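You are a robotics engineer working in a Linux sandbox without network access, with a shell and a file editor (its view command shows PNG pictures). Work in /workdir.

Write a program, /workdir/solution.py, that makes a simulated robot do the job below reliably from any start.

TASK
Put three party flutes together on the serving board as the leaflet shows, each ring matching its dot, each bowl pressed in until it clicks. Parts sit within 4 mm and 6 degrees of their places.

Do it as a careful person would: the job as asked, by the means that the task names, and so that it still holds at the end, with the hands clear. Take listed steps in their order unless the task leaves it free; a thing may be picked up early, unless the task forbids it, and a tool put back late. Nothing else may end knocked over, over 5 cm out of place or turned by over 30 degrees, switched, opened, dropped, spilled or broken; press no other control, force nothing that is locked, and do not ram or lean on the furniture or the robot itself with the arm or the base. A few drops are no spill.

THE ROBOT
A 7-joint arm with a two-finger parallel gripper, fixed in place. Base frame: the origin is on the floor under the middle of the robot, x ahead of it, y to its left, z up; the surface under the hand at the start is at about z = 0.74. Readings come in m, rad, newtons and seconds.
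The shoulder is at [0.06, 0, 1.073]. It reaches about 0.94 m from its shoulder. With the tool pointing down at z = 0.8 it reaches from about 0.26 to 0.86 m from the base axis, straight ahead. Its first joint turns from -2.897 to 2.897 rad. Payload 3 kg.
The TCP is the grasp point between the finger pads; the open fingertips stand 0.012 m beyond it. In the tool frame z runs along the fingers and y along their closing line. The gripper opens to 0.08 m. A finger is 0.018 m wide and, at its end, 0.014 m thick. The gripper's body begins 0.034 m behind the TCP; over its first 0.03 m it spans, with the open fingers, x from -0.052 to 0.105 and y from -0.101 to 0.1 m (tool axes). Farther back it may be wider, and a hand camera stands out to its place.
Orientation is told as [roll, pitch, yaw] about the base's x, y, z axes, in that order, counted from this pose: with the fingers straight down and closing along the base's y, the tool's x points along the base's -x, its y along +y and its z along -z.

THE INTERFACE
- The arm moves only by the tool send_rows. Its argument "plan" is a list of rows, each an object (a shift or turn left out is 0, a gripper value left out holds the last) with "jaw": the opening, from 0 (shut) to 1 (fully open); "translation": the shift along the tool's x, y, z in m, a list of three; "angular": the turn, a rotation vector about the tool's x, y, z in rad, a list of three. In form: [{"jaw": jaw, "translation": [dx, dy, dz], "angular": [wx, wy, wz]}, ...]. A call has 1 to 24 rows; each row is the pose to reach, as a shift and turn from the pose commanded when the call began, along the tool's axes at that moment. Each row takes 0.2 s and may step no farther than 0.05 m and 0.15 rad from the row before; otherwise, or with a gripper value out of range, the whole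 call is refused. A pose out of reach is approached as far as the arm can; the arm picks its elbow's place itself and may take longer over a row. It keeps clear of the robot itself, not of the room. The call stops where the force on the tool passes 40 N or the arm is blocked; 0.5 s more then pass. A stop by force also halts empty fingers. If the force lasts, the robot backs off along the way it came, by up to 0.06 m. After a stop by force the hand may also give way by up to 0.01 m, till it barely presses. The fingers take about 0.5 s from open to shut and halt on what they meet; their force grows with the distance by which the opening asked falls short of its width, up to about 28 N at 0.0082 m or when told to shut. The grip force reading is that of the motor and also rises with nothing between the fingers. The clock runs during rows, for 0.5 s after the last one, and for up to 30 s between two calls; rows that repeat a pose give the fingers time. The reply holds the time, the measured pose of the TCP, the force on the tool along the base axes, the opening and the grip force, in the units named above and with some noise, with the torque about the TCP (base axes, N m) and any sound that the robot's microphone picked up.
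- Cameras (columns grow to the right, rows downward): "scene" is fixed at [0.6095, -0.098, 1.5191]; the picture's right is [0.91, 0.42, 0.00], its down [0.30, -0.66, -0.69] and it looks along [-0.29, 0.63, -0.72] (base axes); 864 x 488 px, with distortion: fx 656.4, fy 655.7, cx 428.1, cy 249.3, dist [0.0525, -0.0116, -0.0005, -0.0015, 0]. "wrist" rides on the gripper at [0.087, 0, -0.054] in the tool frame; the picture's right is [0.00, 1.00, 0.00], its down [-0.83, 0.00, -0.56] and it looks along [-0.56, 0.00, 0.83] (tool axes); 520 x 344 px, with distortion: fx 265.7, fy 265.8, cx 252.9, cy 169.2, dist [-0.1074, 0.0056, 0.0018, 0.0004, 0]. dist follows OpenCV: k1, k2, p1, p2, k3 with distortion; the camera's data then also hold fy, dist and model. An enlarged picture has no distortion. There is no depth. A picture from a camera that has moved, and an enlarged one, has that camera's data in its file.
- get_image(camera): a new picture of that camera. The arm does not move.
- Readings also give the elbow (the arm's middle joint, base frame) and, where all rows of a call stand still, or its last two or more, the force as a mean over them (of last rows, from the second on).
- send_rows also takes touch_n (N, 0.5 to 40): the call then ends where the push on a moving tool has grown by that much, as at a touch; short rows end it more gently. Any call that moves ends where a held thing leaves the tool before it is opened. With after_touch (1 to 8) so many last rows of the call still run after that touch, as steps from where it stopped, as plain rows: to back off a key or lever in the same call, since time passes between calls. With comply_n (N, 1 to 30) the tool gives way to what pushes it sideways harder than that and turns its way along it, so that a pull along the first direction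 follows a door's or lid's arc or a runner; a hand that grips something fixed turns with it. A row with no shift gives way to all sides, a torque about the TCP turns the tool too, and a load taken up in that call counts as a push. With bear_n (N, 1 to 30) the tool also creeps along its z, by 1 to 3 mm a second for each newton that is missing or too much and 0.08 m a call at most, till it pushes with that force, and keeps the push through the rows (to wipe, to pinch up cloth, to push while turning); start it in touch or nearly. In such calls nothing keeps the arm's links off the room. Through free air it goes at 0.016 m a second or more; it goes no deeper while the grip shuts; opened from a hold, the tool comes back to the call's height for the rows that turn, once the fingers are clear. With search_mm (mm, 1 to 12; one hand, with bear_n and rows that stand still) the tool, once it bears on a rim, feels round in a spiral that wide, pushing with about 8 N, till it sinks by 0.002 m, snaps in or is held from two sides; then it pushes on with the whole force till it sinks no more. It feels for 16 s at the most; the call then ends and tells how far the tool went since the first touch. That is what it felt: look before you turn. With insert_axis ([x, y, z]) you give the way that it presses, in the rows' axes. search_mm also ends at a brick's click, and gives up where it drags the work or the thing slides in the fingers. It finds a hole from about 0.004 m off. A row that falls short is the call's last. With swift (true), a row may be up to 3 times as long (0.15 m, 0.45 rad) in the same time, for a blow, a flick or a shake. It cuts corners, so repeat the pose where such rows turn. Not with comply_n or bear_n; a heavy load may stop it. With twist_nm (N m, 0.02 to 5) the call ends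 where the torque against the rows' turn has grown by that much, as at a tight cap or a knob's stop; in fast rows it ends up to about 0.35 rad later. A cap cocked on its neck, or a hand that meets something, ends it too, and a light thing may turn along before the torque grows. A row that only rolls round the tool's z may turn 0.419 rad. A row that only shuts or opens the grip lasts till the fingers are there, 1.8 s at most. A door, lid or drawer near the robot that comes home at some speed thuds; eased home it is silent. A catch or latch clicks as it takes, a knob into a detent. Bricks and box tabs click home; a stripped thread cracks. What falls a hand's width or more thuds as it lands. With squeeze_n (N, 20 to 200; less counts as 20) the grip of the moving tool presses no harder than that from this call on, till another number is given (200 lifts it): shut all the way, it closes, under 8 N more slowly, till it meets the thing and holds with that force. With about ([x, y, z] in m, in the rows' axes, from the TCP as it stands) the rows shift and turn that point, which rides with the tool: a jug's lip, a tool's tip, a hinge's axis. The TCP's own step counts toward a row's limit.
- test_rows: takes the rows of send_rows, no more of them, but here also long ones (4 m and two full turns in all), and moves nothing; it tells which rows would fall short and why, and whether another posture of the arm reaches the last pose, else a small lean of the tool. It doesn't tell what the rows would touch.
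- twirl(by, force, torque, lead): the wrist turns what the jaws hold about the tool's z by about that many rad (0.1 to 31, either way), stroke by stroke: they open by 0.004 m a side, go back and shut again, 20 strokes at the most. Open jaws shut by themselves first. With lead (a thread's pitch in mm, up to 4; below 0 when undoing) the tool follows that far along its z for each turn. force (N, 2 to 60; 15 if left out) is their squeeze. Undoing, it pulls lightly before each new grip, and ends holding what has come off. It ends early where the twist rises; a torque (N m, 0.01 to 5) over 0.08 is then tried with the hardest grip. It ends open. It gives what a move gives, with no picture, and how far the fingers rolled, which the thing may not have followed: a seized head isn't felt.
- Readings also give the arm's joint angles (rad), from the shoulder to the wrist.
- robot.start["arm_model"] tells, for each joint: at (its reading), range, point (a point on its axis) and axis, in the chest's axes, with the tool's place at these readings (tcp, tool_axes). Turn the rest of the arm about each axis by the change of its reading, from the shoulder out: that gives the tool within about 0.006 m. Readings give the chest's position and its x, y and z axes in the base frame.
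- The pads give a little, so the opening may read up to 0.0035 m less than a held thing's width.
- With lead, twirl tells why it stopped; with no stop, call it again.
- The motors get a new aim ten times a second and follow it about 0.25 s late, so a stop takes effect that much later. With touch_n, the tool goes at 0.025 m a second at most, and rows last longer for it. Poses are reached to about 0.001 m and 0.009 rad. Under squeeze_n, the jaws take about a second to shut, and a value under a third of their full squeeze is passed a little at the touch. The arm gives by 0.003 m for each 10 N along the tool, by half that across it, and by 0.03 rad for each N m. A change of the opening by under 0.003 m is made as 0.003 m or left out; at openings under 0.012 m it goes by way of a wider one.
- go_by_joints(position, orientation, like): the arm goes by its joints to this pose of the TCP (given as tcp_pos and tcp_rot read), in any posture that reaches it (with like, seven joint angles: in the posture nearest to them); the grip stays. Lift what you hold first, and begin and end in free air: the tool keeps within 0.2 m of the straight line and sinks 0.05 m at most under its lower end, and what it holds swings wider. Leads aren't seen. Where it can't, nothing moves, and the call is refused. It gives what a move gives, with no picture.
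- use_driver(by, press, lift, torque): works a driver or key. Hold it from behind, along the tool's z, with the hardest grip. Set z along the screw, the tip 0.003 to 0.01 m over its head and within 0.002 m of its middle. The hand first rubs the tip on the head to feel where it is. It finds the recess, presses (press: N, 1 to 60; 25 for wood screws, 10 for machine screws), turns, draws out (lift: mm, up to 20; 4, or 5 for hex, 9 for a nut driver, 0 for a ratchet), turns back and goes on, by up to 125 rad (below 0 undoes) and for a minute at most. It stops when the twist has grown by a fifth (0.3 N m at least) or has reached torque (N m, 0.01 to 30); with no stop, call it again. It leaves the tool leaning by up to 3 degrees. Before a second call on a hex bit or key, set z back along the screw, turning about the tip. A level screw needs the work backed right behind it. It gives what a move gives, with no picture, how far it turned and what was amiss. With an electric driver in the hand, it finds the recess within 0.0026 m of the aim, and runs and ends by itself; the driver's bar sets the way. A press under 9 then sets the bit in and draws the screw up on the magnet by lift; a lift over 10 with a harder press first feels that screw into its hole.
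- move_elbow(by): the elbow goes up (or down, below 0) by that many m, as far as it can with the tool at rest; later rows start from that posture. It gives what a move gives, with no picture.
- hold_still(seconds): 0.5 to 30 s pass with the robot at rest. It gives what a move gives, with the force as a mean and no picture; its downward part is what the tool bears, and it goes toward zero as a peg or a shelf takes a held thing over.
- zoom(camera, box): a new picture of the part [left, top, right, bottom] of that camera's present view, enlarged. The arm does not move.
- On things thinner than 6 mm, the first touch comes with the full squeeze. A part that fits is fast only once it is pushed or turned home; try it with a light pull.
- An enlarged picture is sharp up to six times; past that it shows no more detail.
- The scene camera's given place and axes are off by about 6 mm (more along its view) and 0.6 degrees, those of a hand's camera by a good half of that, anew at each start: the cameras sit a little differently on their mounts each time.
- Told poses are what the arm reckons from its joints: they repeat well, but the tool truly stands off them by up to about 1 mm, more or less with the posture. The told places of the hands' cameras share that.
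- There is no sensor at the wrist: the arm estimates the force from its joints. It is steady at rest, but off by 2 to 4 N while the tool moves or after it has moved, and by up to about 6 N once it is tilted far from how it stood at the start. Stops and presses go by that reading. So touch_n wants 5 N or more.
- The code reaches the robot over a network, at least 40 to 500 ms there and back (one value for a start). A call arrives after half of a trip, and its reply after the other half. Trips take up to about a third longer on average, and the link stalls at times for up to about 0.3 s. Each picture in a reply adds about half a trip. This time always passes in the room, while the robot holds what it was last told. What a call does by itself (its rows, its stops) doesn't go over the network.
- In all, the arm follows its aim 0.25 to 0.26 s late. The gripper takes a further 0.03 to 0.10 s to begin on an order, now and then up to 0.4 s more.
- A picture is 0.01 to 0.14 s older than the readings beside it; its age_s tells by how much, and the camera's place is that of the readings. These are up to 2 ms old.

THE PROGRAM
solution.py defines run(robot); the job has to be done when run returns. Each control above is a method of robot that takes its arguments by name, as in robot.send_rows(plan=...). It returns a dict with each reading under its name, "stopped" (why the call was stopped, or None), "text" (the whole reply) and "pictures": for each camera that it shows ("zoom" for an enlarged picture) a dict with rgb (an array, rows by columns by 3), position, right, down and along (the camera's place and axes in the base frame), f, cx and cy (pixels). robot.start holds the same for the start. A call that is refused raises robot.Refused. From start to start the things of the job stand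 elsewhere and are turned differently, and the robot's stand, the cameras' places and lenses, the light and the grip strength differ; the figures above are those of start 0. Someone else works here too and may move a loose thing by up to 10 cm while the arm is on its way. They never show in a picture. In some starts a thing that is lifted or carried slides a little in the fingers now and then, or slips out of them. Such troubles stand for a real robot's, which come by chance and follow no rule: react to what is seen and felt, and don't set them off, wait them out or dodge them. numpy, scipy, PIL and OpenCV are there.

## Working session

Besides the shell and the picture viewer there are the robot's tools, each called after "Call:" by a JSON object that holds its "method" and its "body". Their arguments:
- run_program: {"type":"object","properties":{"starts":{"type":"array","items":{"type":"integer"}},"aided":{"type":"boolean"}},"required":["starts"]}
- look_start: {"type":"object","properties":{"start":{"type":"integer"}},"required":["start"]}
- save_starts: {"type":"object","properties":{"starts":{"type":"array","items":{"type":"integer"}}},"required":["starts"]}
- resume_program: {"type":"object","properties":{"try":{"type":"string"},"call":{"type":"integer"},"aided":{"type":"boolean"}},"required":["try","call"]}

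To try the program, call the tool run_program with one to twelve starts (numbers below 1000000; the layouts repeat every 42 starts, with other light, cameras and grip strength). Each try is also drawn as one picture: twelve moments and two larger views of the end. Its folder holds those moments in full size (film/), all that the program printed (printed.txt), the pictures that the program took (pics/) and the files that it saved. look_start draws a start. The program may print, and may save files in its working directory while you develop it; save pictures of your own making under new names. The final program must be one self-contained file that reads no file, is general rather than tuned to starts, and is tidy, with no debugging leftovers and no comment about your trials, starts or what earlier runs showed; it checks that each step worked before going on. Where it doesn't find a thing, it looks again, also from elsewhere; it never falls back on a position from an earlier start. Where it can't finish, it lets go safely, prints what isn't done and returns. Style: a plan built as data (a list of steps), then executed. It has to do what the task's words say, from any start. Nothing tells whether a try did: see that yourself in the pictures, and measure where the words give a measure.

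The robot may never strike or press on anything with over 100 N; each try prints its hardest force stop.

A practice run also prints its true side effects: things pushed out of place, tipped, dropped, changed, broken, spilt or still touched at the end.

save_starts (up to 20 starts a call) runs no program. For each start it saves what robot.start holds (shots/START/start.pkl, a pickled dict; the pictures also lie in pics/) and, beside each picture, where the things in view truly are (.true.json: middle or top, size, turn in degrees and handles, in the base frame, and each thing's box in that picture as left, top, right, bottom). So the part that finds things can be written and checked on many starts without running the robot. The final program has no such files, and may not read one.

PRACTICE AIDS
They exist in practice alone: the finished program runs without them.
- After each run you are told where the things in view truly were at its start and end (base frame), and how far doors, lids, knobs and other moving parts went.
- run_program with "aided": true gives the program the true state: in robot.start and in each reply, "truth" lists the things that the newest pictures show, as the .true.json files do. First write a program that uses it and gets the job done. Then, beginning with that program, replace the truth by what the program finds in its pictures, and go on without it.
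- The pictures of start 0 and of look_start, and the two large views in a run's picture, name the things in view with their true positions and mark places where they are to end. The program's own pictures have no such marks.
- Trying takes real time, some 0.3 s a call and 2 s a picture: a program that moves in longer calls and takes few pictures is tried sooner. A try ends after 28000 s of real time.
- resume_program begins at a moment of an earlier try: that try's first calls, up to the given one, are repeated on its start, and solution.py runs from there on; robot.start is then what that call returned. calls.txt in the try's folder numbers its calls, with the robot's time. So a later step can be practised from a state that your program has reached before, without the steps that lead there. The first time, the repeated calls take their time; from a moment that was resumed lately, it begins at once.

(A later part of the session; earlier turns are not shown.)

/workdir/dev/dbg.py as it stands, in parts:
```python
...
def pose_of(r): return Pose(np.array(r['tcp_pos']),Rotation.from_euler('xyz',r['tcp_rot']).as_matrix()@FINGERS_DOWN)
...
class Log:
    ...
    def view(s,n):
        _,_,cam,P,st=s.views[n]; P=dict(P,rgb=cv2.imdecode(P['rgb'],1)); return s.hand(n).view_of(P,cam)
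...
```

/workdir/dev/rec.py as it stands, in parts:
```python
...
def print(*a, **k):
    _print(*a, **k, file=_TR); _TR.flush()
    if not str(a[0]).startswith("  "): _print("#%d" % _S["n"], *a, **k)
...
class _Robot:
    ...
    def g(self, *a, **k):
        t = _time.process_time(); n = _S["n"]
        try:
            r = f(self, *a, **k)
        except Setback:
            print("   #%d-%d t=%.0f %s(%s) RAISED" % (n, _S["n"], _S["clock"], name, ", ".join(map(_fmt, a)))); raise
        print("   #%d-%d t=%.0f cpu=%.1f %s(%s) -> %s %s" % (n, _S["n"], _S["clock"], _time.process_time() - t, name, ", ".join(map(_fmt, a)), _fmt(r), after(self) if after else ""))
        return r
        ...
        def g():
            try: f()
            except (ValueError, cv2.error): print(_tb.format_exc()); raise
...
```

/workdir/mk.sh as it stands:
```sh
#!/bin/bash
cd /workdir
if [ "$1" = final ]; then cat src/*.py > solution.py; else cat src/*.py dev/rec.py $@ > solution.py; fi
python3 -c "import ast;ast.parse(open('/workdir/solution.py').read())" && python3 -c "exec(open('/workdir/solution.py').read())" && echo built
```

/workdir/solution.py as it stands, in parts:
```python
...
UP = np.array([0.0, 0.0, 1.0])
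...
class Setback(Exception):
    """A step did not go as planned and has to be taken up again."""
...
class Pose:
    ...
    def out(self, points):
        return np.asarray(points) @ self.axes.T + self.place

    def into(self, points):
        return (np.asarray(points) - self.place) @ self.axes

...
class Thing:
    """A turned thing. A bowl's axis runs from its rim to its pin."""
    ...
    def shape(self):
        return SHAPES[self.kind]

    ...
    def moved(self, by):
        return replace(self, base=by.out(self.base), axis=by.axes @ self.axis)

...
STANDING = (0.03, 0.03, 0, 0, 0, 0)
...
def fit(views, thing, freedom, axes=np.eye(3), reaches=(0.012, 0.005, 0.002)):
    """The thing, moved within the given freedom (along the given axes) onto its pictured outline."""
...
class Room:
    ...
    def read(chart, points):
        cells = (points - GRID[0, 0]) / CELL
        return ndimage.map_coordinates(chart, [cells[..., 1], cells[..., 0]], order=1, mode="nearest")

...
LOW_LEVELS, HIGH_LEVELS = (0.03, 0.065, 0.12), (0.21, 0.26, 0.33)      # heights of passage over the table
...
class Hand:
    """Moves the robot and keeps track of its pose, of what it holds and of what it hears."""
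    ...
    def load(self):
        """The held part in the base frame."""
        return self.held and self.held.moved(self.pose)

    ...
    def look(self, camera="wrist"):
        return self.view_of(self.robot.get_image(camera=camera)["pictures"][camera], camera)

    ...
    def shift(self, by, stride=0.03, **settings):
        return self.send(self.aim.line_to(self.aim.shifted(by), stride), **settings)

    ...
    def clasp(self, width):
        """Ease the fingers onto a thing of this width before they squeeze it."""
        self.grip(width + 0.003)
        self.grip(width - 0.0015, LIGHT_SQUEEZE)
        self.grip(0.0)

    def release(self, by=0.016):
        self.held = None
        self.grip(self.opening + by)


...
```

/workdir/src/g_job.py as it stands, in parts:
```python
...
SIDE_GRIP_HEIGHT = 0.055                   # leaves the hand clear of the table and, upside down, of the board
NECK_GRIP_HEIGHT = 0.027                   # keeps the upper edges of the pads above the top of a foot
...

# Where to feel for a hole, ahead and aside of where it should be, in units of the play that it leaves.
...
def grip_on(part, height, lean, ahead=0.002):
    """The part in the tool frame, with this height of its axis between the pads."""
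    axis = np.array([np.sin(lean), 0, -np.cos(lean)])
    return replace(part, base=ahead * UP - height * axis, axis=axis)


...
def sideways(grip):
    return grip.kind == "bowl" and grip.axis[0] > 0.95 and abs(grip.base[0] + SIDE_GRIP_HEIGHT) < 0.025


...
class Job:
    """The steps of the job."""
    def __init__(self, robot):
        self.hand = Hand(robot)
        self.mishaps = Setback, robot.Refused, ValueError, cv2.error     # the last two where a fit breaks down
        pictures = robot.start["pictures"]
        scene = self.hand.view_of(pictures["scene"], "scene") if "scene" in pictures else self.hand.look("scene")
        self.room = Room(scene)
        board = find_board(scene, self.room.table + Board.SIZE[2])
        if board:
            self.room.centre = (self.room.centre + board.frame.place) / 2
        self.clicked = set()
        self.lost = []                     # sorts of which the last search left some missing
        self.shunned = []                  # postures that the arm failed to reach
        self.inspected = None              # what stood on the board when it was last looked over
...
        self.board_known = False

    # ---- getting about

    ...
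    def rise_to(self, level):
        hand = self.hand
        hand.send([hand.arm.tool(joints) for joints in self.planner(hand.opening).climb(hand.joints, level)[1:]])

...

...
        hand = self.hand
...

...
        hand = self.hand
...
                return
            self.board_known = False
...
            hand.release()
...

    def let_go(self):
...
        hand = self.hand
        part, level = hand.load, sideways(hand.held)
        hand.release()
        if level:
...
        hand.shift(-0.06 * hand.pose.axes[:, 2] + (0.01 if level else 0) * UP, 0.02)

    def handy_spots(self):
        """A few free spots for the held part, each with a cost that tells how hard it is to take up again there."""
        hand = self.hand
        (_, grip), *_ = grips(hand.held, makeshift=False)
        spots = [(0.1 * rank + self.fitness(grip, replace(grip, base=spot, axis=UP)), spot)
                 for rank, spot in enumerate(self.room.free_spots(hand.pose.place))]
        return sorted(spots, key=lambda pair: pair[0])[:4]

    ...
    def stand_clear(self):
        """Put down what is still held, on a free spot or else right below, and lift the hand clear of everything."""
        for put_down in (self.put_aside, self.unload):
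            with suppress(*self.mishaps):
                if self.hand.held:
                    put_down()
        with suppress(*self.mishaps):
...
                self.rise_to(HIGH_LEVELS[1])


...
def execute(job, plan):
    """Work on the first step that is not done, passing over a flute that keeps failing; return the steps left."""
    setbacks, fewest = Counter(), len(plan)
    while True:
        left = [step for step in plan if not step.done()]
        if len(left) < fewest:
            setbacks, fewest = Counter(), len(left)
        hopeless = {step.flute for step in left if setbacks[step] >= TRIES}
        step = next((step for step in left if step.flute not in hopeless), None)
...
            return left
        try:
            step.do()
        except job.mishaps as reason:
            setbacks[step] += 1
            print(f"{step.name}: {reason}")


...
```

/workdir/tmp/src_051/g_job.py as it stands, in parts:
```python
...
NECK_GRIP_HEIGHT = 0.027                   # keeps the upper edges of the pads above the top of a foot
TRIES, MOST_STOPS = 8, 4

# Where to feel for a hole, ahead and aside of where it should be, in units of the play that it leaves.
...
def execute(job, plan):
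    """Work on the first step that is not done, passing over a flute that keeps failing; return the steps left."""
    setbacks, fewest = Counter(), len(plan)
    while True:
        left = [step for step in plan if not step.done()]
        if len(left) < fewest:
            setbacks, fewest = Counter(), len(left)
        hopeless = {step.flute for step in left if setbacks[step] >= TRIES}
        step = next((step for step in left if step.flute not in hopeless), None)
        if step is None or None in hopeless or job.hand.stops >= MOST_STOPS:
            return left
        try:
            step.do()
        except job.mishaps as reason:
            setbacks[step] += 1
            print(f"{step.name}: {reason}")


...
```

Call:
{"method": "resume_program", "body": {"try": "040_start171", "call": 274}}

```text
start 171: the program ran to its end; ended at 496 s after 6 calls; force stops 0; side effects: none; picture: runs/061_start171/film.png
truly, at the start (base frame, m): serving board middle [0.408, 0.021, 0.749], turned -174.0 degrees; flute foot middle [0.677, 0.251, 0.756], turned -171.0 degrees; red marker ring middle [0.463, 0.17, 0.745], turned 131.0 degrees; flute foot middle [0.426, 0.459, 0.756], turned -45.0 degrees; teal marker ring middle [0.71, 0.029, 0.745], turned 70.0 degrees; flute foot middle [0.503, 0.337, 0.756], turned -12.0 degrees; purple marker ring middle [0.636, -0.173, 0.745], turned 72.0 degrees; flute bowl middle [0.454, -0.112, 0.816], turned -114.0 degrees; flute bowl middle [0.465, -0.243, 0.816], turned -77.0 degrees; flute bowl middle [0.67, -0.045, 0.816], turned -87.0 degrees; flute leaflet middle [0.88, 0.133, 0.873], turned -92.0 degrees
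truly, at the end (base frame, m): serving board middle [0.408, 0.021, 0.749], turned -174.0 degrees; flute foot middle [0.323, 0.001, 0.768], turned 21.0 degrees; red marker ring middle [0.496, 0.021, 0.765], turned 108.0 degrees; flute foot middle [0.496, 0.021, 0.768], turned -112.0 degrees; teal marker ring middle [0.408, 0.011, 0.765], turned 34.0 degrees; flute foot middle [0.408, 0.011, 0.768], turned -177.0 degrees; purple marker ring middle [0.323, 0.001, 0.765], turned 103.0 degrees; flute bowl middle [0.409, 0.011, 0.849], turned -90.0 degrees; flute bowl middle [0.496, 0.021, 0.848], turned 74.0 degrees; flute bowl middle [0.67, -0.045, 0.816], turned -87.0 degrees; e-shaped letter middle [0.59, -0.424, 0.794], turned -90.0 degrees
-12 [6]
wider 1
```

```bash
cd /workdir && python3 - <<'E'
p='src/g_job.py'; s=open(p).read()
def sub(old,new):
    global s
    assert s.count(old)==1,old; s=s.replace(old,new)
if 'def work_loose' not in s:
    a=s.index('    def let_go(self):'); b=s.index('    def handy_spots(self):')
    s=s[:a]+'''    def clings(self, bowl):
        """Whether a bowl has gone along with one of the opened fingers."""
        hand = self.hand
        aside = hand.pose.into(fit([hand.look()], bowl, STANDING).middle)[1]
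        return hand.opening / 2 - abs(aside) - bowl.shape.radius < 0.0022

    def work_loose(self, bowl):
        """Grip a bowl and let go again, now and then after a short tug, for as long as it clings to a finger."""
        hand = self.hand
        for count in range(1, REGRIPS + 1):
            if not self.clings(bowl):
                return
            self.board_known = False
            for tug in (-0.012, 0.012) if count % 3 == 0 else ():
                hand.shift(tug * hand.aim.axes[:, 2], 0.007)
            hand.clasp(2 * bowl.shape.radius)
            hand.release()
        hand.release(0.008)
        self.stuck = self.clings(bowl)
        if self.stuck:
            raise Setback("the bowl does not come off the open fingers")

    def let_go(self):
        """Open the fingers and draw back to where the part can be seen."""
        hand = self.hand
        part, level = hand.load, sideways(hand.held)
        hand.release()
        if level:
            self.work_loose(part)
        hand.shift(-0.06 * hand.pose.axes[:, 2] + (0.01 if level else 0) * UP, 0.02)

'''+s[b:]
    sub('TRIES, MOST_STOPS = 8, 4\n','TRIES, MOST_STOPS, REGRIPS = 8, 4, 40\n')
    sub('''        self.board_known = False

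    # ---- getting about''','''        self.stuck = False                 # the hand cannot move without dragging a bowl along
        self.board_known = False

    # ---- getting about''')
    sub('if step is None or None in hopeless or job.hand.stops >= MOST_STOPS:','if step is None or None in hopeless or job.stuck or job.hand.stops >= MOST_STOPS:')
    sub('''        with suppress(*self.mishaps):
            self.rise_to(HIGH_LEVELS[1])
''','''        with suppress(*self.mishaps):
            if not self.stuck:
                self.rise_to(HIGH_LEVELS[1])
''')
    open(p,'w').write(s)
E
./mk.sh final; awk 'length>120{print FILENAME": "FNR}' solution.py
cat > tmp/cl4.py <<'E'
exec(open('/workdir/dev/data.py').read())
from multiprocessing import Pool
def one(d):
    L=Log(os.path.basename(d)); out=[]
    ks=[k for k in sorted(L.views) if L.views[k][2]=='wrist']
    for n,c in L.calls.items():
        if 'snap' not in str(c[4].get('heard')): continue
        held=[L.views[k][4]['room']['held'] for k in ks if k<n][-1]
        if not held or n+1 not in L.calls: continue
        part=Thing(*held).moved(pose_of(L.calls[n+1][4])); g=[]
        for k in [k for k in ks if n<k<n+19]:
            h=L.hand(k)
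            if np.linalg.norm(h.pose.place-pose_of(c[4]).place)>0.02 or h.held: break
            a=h.pose.into(fit([L.view(k)],part,STANDING).middle)[1]
            g.append(round(1000*(h.opening/2-abs(a)-part.shape.radius),1))
        if g: out.append((os.path.basename(d),n,[float(x) for x in g]))
    return out
ds=[os.path.dirname(f) for f in sorted(glob.glob('/workdir/runs/0[234]*/log.pkl')) if int(f.split('/')[-2][:3])>=24]
R=sum(Pool(4).map(one,ds),[])
print(len(R)); 
for r in R:
    if len(r[2])>1 or r[2][0]<3.2: print(r)
print(np.percentile([r[2][0] for r in R if len(r[2])==1],[0,1,5,50,100]))
E
OMP_NUM_THREADS=1 python3 tmp/cl4.py
```

```text
built
332
('024_start101', 270, [2.9, 4.6])
('024_start45', 277, [2.5, 5.4])
('024_start72', 204, [1.0, 1.2, 3.8])
('024_start95', 226, [2.2])
('025_start103', 377, [3.0])
('025_start85', 313, [2.9])
('027_start109', 226, [2.1])
('027_start87', 270, [2.2, 2.1, 2.1])
('027_start87', 316, [2.5])
('027_start90', 205, [2.2, 4.8])
('027_start91', 251, [1.2, 4.1])
('027_start92', 216, [2.0, 5.2])
('027_start94', 210, [3.1])
('027_start97', 237, [1.4, 4.3])
('028_start111', 202, [2.3])
('028_start115', 204, [2.4])
('028_start117', 263, [2.2])
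('028_start121', 228, [3.0])
('031_start122', 306, [3.0])
('031_start123', 234, [2.6])
('031_start124', 196, [2.1])
('031_start130', 358, [2.7])
('031_start132', 191, [2.8])
('033_start127', 289, [2.2])
('033_start135', 284, [2.6])
('033_start136', 213, [2.9])
('033_start138', 235, [1.6, 4.0])
('033_start140', 311, [1.6, 5.0])
('035_start152', 292, [3.0])
('039_start145', 374, [2.6])
('039_start154', 251, [2.4, 2.6])
('039_start159', 251, [1.4, 5.1])
('039_start162', 301, [2.3, 4.8])
('040_start169', 290, [1.2, 0.9, 4.0])
('040_start170', 294, [1.5, 1.7, 1.8])
('040_start171', 273, [1.7, 1.7, 1.7])
('040_start172', 251, [2.9])
[2.1   2.2   2.975 5.2   6.1  ]
```

```bash
cd /workdir && sed -i 's/bowl.shape.radius < 0.0022/bowl.shape.radius < 0.0027/' src/g_job.py && grep -n "0.0027" src/g_job.py && python3 - <<'E'
import pickle,glob
s=pickle.load(open('runs/039_start162/log.pkl','rb'))[0][1]
extra={k:s[k] for k in ('arm_model',)}
src=''.join(open(f).read() for f in sorted(glob.glob('src/*.py')))
open('solution.py','w').write(src+f'''

def run(robot):
    robot.start.setdefault("arm_model", {extra['arm_model']!r})
    job = Job.__new__(Job); job.hand = hand = Hand(robot); job.stuck = False
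    hand.held = grip_on(Thing("bowl", "pink", np.zeros(3), UP), SIDE_GRIP_HEIGHT, np.pi / 2)
    plain, seen = job.clings, []
    def clings(bowl):
        seen.append(plain(bowl)); return seen[-1]
    job.clings = clings
    try: job.let_go()
    except Setback as e: print(e)
    print(len(seen), seen[-1], job.stuck)
''')
E
```

```text
471:        return hand.opening / 2 - abs(aside) - bowl.shape.radius < 0.0027
```

Call:
{"method": "resume_program", "body": {"try": "051_start204", "call": 246}}

```text
start 204: the program ran to its end; ended at 489 s after 88 calls; force stops 0; side effects: none; picture: runs/062_start204/film.png
truly, at the start (base frame, m): serving board middle [0.38, 0.58, 0.749], turned -44.0 degrees; flute foot middle [0.519, 0.662, 0.756], turned -98.0 degrees; red marker ring middle [0.321, 0.482, 0.745], turned -154.0 degrees; flute foot middle [0.097, 0.774, 0.756], turned -178.0 degrees; teal marker ring middle [0.346, 0.763, 0.745], turned 147.0 degrees; flute foot middle [0.245, 0.744, 0.756], turned -162.0 degrees; purple marker ring middle [0.477, 0.27, 0.745], turned 79.0 degrees; flute bowl middle [0.385, 0.424, 0.816], turned -37.0 degrees; flute bowl middle [0.634, 0.369, 0.816], turned -58.0 degrees; flute bowl middle [0.601, 0.459, 0.816], turned -34.0 degrees; e-shaped letter middle [0.788, 0.259, 0.794], turned -45.0 degrees
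truly, at the end (base frame, m): serving board middle [0.385, 0.574, 0.749], turned -46.0 degrees; flute foot middle [0.454, 0.517, 0.768], turned 26.0 degrees; red marker ring middle [0.332, 0.645, 0.765], turned -180.0 degrees; flute foot middle [0.392, 0.582, 0.768], turned 137.0 degrees; teal marker ring middle [0.391, 0.581, 0.765], turned 107.0 degrees; flute foot middle [0.331, 0.644, 0.768], turned -175.0 degrees; purple marker ring middle [0.455, 0.517, 0.765], turned 68.0 degrees; flute bowl middle [0.331, 0.644, 0.848], turned -108.0 degrees; flute bowl middle [0.392, 0.582, 0.848], turned -122.0 degrees; flute bowl middle [0.601, 0.459, 0.816], turned -34.0 degrees; flute leaflet middle [0.683, 0.759, 0.873], turned -54.0 degrees
16 False False
```

```bash
cd /workdir && ./mk.sh final; rm -f trace.txt; awk 'length>120{print FILENAME": "FNR}' solution.py; cp solution.py tmp/final_063.py; cp -r src tmp/src_063; tail -8 solution.py
```

```text
built

def run(robot):
    job = Job(robot)
    left = execute(job, [Step("find the board and the parts", job.survey, lambda: job.board_known)])
    if not left:
        left = execute(job, build_plan(job))
    job.stand_clear()
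    print("Not done: " + "; ".join(step.name for step in left) if left else "The three flutes are put together.")
```

Call:
{"method": "run_program", "body": {"starts": [211,212,213,214,215,216,217,218,219,220,221,222]}}

```text
start 211: the program ran to its end; ended at 748 s after 528 calls; force stops 0; side effects: none; picture: runs/063_start211/film.png
truly, at the start (base frame, m): serving board middle [0.472, 0.127, 0.749], turned 7.0 degrees; flute foot middle [0.444, 0.262, 0.756], turned 141.0 degrees; red marker ring middle [0.514, 0.001, 0.745], turned -84.0 degrees; flute foot middle [0.534, 0.49, 0.756], turned -18.0 degrees; teal marker ring middle [0.336, 0.32, 0.745], turned -5.0 degrees; flute foot middle [0.557, 0.274, 0.756], turned 63.0 degrees; purple marker ring middle [0.593, 0.376, 0.745], turned -35.0 degrees; flute bowl middle [0.457, -0.084, 0.816], turned -68.0 degrees; flute bowl middle [0.6, -0.165, 0.816], turned -122.0 degrees; flute bowl middle [0.579, -0.067, 0.816], turned -96.0 degrees
truly, at the end (base frame, m): serving board middle [0.471, 0.126, 0.749], turned 7.0 degrees; flute foot middle [0.382, 0.126, 0.768], turned 110.0 degrees; red marker ring middle [0.382, 0.127, 0.765], turned -137.0 degrees; flute foot middle [0.557, 0.148, 0.768], turned -52.0 degrees; teal marker ring middle [0.47, 0.138, 0.765], turned -42.0 degrees; flute foot middle [0.47, 0.137, 0.768], turned 23.0 degrees; purple marker ring middle [0.558, 0.147, 0.765], turned -58.0 degrees; flute bowl middle [0.557, 0.148, 0.848], turned -150.0 degrees; flute bowl middle [0.382, 0.126, 0.848], turned 99.0 degrees; flute bowl middle [0.47, 0.137, 0.848], turned -127.0 degrees
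put the foot at the purple dot: the foot did not go into its place
put the bowl at the teal dot: the bowl left the fingers
put the bowl at the teal dot: the bowl left the fingers
put the bowl at the red dot: the bowl left the fingers
put the bowl at the red dot: the arm did not reach its posture
The three flutes are put together.

start 212: the program ran to its end; ended at 465 s after 319 calls; force stops 0; side effects: none; picture: runs/063_start212/film.png
truly, at the start (base frame, m): 
truly, at the end (base frame, m): serving board middle [0.337, 0.406, 0.749], turned 68.0 degrees; flute foot middle [0.36, 0.492, 0.768], turned 123.0 degrees; red marker ring middle [0.295, 0.327, 0.765], turned 138.0 degrees; flute foot middle [0.327, 0.409, 0.768], turned -155.0 degrees; teal marker ring middle [0.326, 0.409, 0.765], turned 77.0 degrees; flute foot middle [0.294, 0.327, 0.768], turned 46.0 degrees; purple marker ring middle [0.36, 0.492, 0.765], turned -14.0 degrees; flute bowl middle [0.36, 0.492, 0.848], turned -74.0 degrees; flute bowl middle [0.294, 0.327, 0.848], turned 179.0 degrees; flute bowl middle [0.327, 0.409, 0.848], turned -129.0 degrees
put the foot at the teal dot: the foot is not as it was seen
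The three flutes are put together.

start 213: the program ran to its end; ended at 524 s after 338 calls; force stops 0; side effects: none; picture: runs/063_start213/film.png
truly, at the start (base frame, m): serving board middle [0.408, 0.021, 0.749], turned -174.0 degrees; flute foot middle [0.677, 0.251, 0.756], turned -171.0 degrees; red marker ring middle [0.463, 0.17, 0.745], turned 131.0 degrees; flute foot middle [0.426, 0.459, 0.756], turned -45.0 degrees; teal marker ring middle [0.71, 0.029, 0.745], turned 70.0 degrees; flute foot middle [0.503, 0.337, 0.756], turned -12.0 degrees; purple marker ring middle [0.636, -0.173, 0.745], turned 72.0 degrees; flute bowl middle [0.454, -0.112, 0.816], turned -114.0 degrees; flute bowl middle [0.465, -0.243, 0.816], turned -77.0 degrees; flute bowl middle [0.67, -0.045, 0.816], turned -87.0 degrees
truly, at the end (base frame, m): serving board middle [0.409, 0.021, 0.749], turned -174.0 degrees; flute foot middle [0.323, 0.002, 0.768], turned 19.0 degrees; red marker ring middle [0.497, 0.022, 0.765], turned 137.0 degrees; flute foot middle [0.498, 0.021, 0.768], turned -105.0 degrees; teal marker ring middle [0.41, 0.01, 0.765], turned -158.0 degrees; flute foot middle [0.41, 0.011, 0.768], turned -8.0 degrees; purple marker ring middle [0.323, 0.002, 0.765], turned 117.0 degrees; flute bowl middle [0.498, 0.021, 0.848], turned -171.0 degrees; flute bowl middle [0.41, 0.011, 0.848], turned -161.0 degrees; flute bowl middle [0.323, 0.002, 0.848], turned -131.0 degrees
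put the ring at the red dot: the ring is not as it was seen
put the ring at the red dot: something has been moved
The three flutes are put together.

start 214: the program ran to its end; ended at 473 s after 320 calls; force stops 0; side effects: none; picture: runs/063_start214/film.png
truly, at the start (base frame, m): 
truly, at the end (base frame, m): serving board middle [0.544, 0.107, 0.749], turned 155.0 degrees; flute foot middle [0.618, 0.061, 0.768], turned 93.0 degrees; red marker ring middle [0.618, 0.061, 0.765], turned -137.0 degrees; flute foot middle [0.54, 0.098, 0.768], turned 109.0 degrees; teal marker ring middle [0.54, 0.098, 0.765], turned -53.0 degrees; flute foot middle [0.46, 0.135, 0.768], turned -152.0 degrees; purple marker ring middle [0.461, 0.136, 0.765], turned 121.0 degrees; flute bowl middle [0.618, 0.061, 0.848], turned 174.0 degrees; flute bowl middle [0.54, 0.098, 0.848], turned -179.0 degrees; flute bowl middle [0.46, 0.135, 0.848], turned -147.0 degrees
The three flutes are put together.

start 215: the program ran to its end; ended at 537 s after 299 calls; force stops 0; side effects: none; picture: runs/063_start215/film.png
truly, at the start (base frame, m): serving board middle [0.42, 0.26, 0.749], turned 77.0 degrees; flute foot middle [0.754, 0.318, 0.756], turned 87.0 degrees; red marker ring middle [0.444, -0.275, 0.745], turned 173.0 degrees; flute foot middle [0.674, 0.201, 0.756], turned 16.0 degrees; teal marker ring middle [0.671, 0.111, 0.745], turned 162.0 degrees; flute foot middle [0.616, 0.307, 0.756], turned -30.0 degrees; purple marker ring middle [0.572, 0.057, 0.745], turned 50.0 degrees; flute bowl middle [0.505, -0.125, 0.816], turned -75.0 degrees; flute bowl middle [0.629, -0.205, 0.816], turned -51.0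 degrees; flute bowl middle [0.69, 0.0, 0.816], turned -68.0 degrees
truly, at the end (base frame, m): serving board middle [0.42, 0.26, 0.749], turned 77.0 degrees; flute foot middle [0.391, 0.176, 0.768], turned 11.0 degrees; red marker ring middle [0.39, 0.176, 0.765], turned -61.0 degrees; flute foot middle [0.411, 0.261, 0.768], turned -13.0 degrees; teal marker ring middle [0.411, 0.261, 0.765], turned 156.0 degrees; flute foot middle [0.43, 0.348, 0.768], turned -15.0 degrees; purple marker ring middle [0.429, 0.348, 0.765], turned 88.0 degrees; flute bowl middle [0.43, 0.348, 0.848], turned 127.0 degrees; flute bowl middle [0.411, 0.261, 0.848], turned -158.0 degrees; flute bowl middle [0.391, 0.176, 0.848], turned -133.0 degrees
put the foot at the red dot: the foot is not as it was seen
The three flutes are put together.

start 216: the program ran to its end; ended at 447 s after 313 calls; force stops 0; side effects: none; picture: runs/063_start216/film.png
truly, at the start (base frame, m): 
truly, at the end (base frame, m): serving board middle [0.43, 0.353, 0.749], turned -167.0 degrees; flute foot middle [0.346, 0.322, 0.768], turned -106.0 degrees; red marker ring middle [0.516, 0.362, 0.765], turned 90.0 degrees; flute foot middle [0.517, 0.362, 0.768], turned 21.0 degrees; teal marker ring middle [0.431, 0.344, 0.765], turned 143.0 degrees; flute foot middle [0.431, 0.343, 0.768], turned 29.0 degrees; purple marker ring middle [0.345, 0.321, 0.765], turned -174.0 degrees; flute bowl middle [0.517, 0.362, 0.848], turned 168.0 degrees; flute bowl middle [0.431, 0.343, 0.848], turned 175.0 degrees; flute bowl middle [0.346, 0.322, 0.848], turned -90.0 degrees
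put the foot at the purple dot: the foot is not as it was seen
The three flutes are put together.

start 217: the program ran to its end; ended at 572 s after 330 calls; force stops 0; side effects: none; picture: runs/063_start217/film.png
truly, at the start (base frame, m): serving board middle [0.381, 0.433, 0.749], turned 92.0 degrees; flute foot middle [0.138, 0.601, 0.756], turned -36.0 degrees; red marker ring middle [0.545, 0.58, 0.745], turned 45.0 degrees; flute foot middle [0.248, 0.706, 0.756], turned 108.0 degrees; teal marker ring middle [0.666, 0.485, 0.745], turned -46.0 degrees; flute foot middle [0.417, 0.676, 0.756], turned 47.0 degrees; purple marker ring middle [0.343, 0.765, 0.745], turned -30.0 degrees; flute bowl middle [0.553, 0.314, 0.816], turned -32.0 degrees; flute bowl middle [0.723, 0.34, 0.816], turned -53.0 degrees; flute bowl middle [0.615, 0.516, 0.816], turned -50.0 degrees
truly, at the end (base frame, m): serving board middle [0.381, 0.433, 0.749], turned 92.0 degrees; flute foot middle [0.367, 0.521, 0.768], turned -67.0 degrees; red marker ring middle [0.373, 0.345, 0.765], turned 76.0 degrees; flute foot middle [0.371, 0.433, 0.768], turned 87.0 degrees; teal marker ring middle [0.37, 0.432, 0.765], turned 52.0 degrees; flute foot middle [0.374, 0.345, 0.768], turned 73.0 degrees; purple marker ring middle [0.367, 0.521, 0.765], turned -143.0 degrees; flute bowl middle [0.367, 0.521, 0.848], turned -73.0 degrees; flute bowl middle [0.371, 0.433, 0.848], turned -93.0 degrees; flute bowl middle [0.374, 0.345, 0.848], turned 169.0 degrees; flute leaflet middle [0.681, 0.715, 0.873], turned -54.0 degrees
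put the foot at the teal dot: the foot left the fingers
put the ring at the teal dot: a part had to be put elsewhere first
The three flutes are put together.

start 218: the program ran to its end; ended at 496 s after 316 calls; force stops 0; side effects: none; picture: runs/063_start218/film.png
truly, at the start (base frame, m): serving board middle [0.493, 0.526, 0.749], turned -62.0 degrees; flute foot middle [0.242, 0.656, 0.756], turned 44.0 degrees; red marker ring middle [0.679, 0.305, 0.745], turned -166.0 degrees; flute foot middle [0.325, 0.696, 0.756], turned -82.0 degrees; teal marker ring middle [0.304, 0.457, 0.745], turned -63.0 degrees; flute foot middle [0.437, 0.78, 0.756], turned -43.0 degrees; purple marker ring middle [0.674, 0.53, 0.745], turned -7.0 degrees; flute bowl middle [0.485, 0.304, 0.816], turned -40.0 degrees; flute bowl middle [0.598, 0.288, 0.816], turned -27.0 degrees; flute bowl middle [0.691, 0.385, 0.816], turned -53.0 degrees
truly, at the end (base frame, m): serving board middle [0.493, 0.526, 0.749], turned -62.0 degrees; flute foot middle [0.46, 0.61, 0.768], turned 14.0 degrees; red marker ring middle [0.46, 0.61, 0.765], turned -151.0 degrees; flute foot middle [0.501, 0.53, 0.768], turned -134.0 degrees; teal marker ring middle [0.501, 0.53, 0.765], turned -85.0 degrees; flute foot middle [0.543, 0.452, 0.768], turned -126.0 degrees; purple marker ring middle [0.543, 0.453, 0.765], turned 59.0 degrees; flute bowl middle [0.46, 0.61, 0.848], turned 62.0 degrees; flute bowl middle [0.501, 0.53, 0.848], turned 177.0 degrees; flute bowl middle [0.543, 0.452, 0.848], turned -134.0 degrees; flute leaflet middle [0.779, 0.654, 0.873], turned -44.0 degrees
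The three flutes are put together.

start 219: the program ran to its end; ended at 519 s after 295 calls; force stops 0; side effects: none; picture: runs/063_start219/film.png
truly, at the start (base frame, m): 
truly, at the end (base frame, m): serving board middle [0.299, 0.539, 0.749], turned -42.0 degrees; flute foot middle [0.241, 0.605, 0.768], turned 61.0 degrees; red marker ring middle [0.241, 0.605, 0.765], turned -75.0 degrees; flute foot middle [0.371, 0.488, 0.768], turned 16.0 degrees; teal marker ring middle [0.306, 0.547, 0.765], turned 166.0 degrees; flute foot middle [0.305, 0.547, 0.768], turned 110.0 degrees; purple marker ring middle [0.371, 0.488, 0.765], turned 107.0 degrees; flute bowl middle [0.371, 0.488, 0.848], turned -46.0 degrees; flute bowl middle [0.241, 0.605, 0.848], turned -123.0 degrees; flute bowl middle [0.305, 0.547, 0.848], turned -38.0 degrees; flute leaflet middle [0.503, 0.835, 0.873], turned -58.0 degrees
The three flutes are put together.

start 220: the program ran to its end; ended at 576 s after 318 calls; force stops 0; side effects: none; picture: runs/063_start220/film.png
truly, at the start (base frame, m): 
truly, at the end (base frame, m): serving board middle [0.497, 0.532, 0.749], turned -46.0 degrees; flute foot middle [0.504, 0.538, 0.768], turned -137.0 degrees; red marker ring middle [0.443, 0.602, 0.765], turned -15.0 degrees; flute foot middle [0.443, 0.602, 0.768], turned -46.0 degrees; teal marker ring middle [0.504, 0.539, 0.765], turned 159.0 degrees; flute foot middle [0.565, 0.475, 0.768], turned -62.0 degrees; purple marker ring middle [0.565, 0.475, 0.765], turned -60.0 degrees; flute bowl middle [0.443, 0.602, 0.848], turned -155.0 degrees; flute bowl middle [0.504, 0.538, 0.848], turned -132.0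 degrees; flute bowl middle [0.565, 0.475, 0.848], turned -135.0 degrees; flute leaflet middle [0.806, 0.708, 0.873], turned -51.0 degrees
The three flutes are put together.

start 221: the program ran to its end; ended at 582 s after 345 calls; force stops 0; side effects: none; picture: runs/063_start221/film.png
truly, at the start (base frame, m): serving board middle [0.451, 0.084, 0.749], turned -170.0 degrees; flute foot middle [0.454, 0.413, 0.756], turned 174.0 degrees; red marker ring middle [0.718, -0.236, 0.745], turned -8.0 degrees; flute foot middle [0.539, 0.348, 0.756], turned 8.0 degrees; teal marker ring middle [0.641, 0.221, 0.745], turned -130.0 degrees; flute foot middle [0.667, 0.411, 0.756], turned -65.0 degrees; purple marker ring middle [0.595, -0.226, 0.745], turned -84.0 degrees; flute bowl middle [0.484, -0.085, 0.816], turned -80.0 degrees; flute bowl middle [0.531, -0.165, 0.816], turned -67.0 degrees; flute bowl middle [0.674, -0.057, 0.816], turned -70.0 degrees; e-shaped letter middle [0.64, -0.374, 0.794], turned -90.0 degrees; s-shaped letter middle [0.64, -0.45, 0.794], turned 90.0 degrees; r-shaped letter middle [0.64, -0.526, 0.795], turned -90.0 degrees
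truly, at the end (base frame, m): serving board middle [0.451, 0.084, 0.749], turned -170.0 degrees; flute foot middle [0.452, 0.074, 0.768], turned 151.0 degrees; red marker ring middle [0.539, 0.088, 0.765], turned 7.0 degrees; flute foot middle [0.539, 0.088, 0.768], turned -14.0 degrees; teal marker ring middle [0.452, 0.074, 0.765], turned 151.0 degrees; flute foot middle [0.365, 0.059, 0.768], turned -152.0 degrees; purple marker ring middle [0.365, 0.059, 0.765], turned -3.0 degrees; flute bowl middle [0.539, 0.088, 0.848], turned 170.0 degrees; flute bowl middle [0.452, 0.074, 0.848], turned -150.0 degrees; flute bowl middle [0.365, 0.059, 0.848], turned -156.0 degrees
put the ring at the teal dot: the ring left the fingers
put the ring at the purple dot: the ring left the fingers
The three flutes are put together.

start 222: the program ran to its end; ended at 480 s after 305 calls; force stops 0; side effects: none; picture: runs/063_start222/film.png
truly, at the start (base frame, m): 
truly, at the end (base frame, m): serving board middle [0.303, 0.402, 0.749], turned 58.0 degrees; flute foot middle [0.341, 0.481, 0.768], turned 48.0 degrees; red marker ring middle [0.248, 0.333, 0.765], turned 20.0 degrees; flute foot middle [0.294, 0.407, 0.768], turned 27.0 degrees; teal marker ring middle [0.294, 0.408, 0.765], turned 59.0 degrees; flute foot middle [0.248, 0.333, 0.768], turned 92.0 degrees; purple marker ring middle [0.341, 0.481, 0.765], turned 87.0 degrees; flute bowl middle [0.341, 0.481, 0.848], turned -53.0 degrees; flute bowl middle [0.294, 0.407, 0.848], turned -93.0 degrees; flute bowl middle [0.248, 0.333, 0.848], turned -49.0 degrees
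put the ring at the teal dot: the fingers missed the ring
The three flutes are put together.
```

```bash
cd /workdir && cmp solution.py tmp/final_063.py && echo same && python3 -c "import ast;ast.parse(open('solution.py').read());print('parses')" && wc -l solution.py && grep -nE "open\(|imread|imwrite|pickle|np\.load|np\.save|truth" solution.py; echo done
```

```text
same
parses
1981 solution.py
done
```

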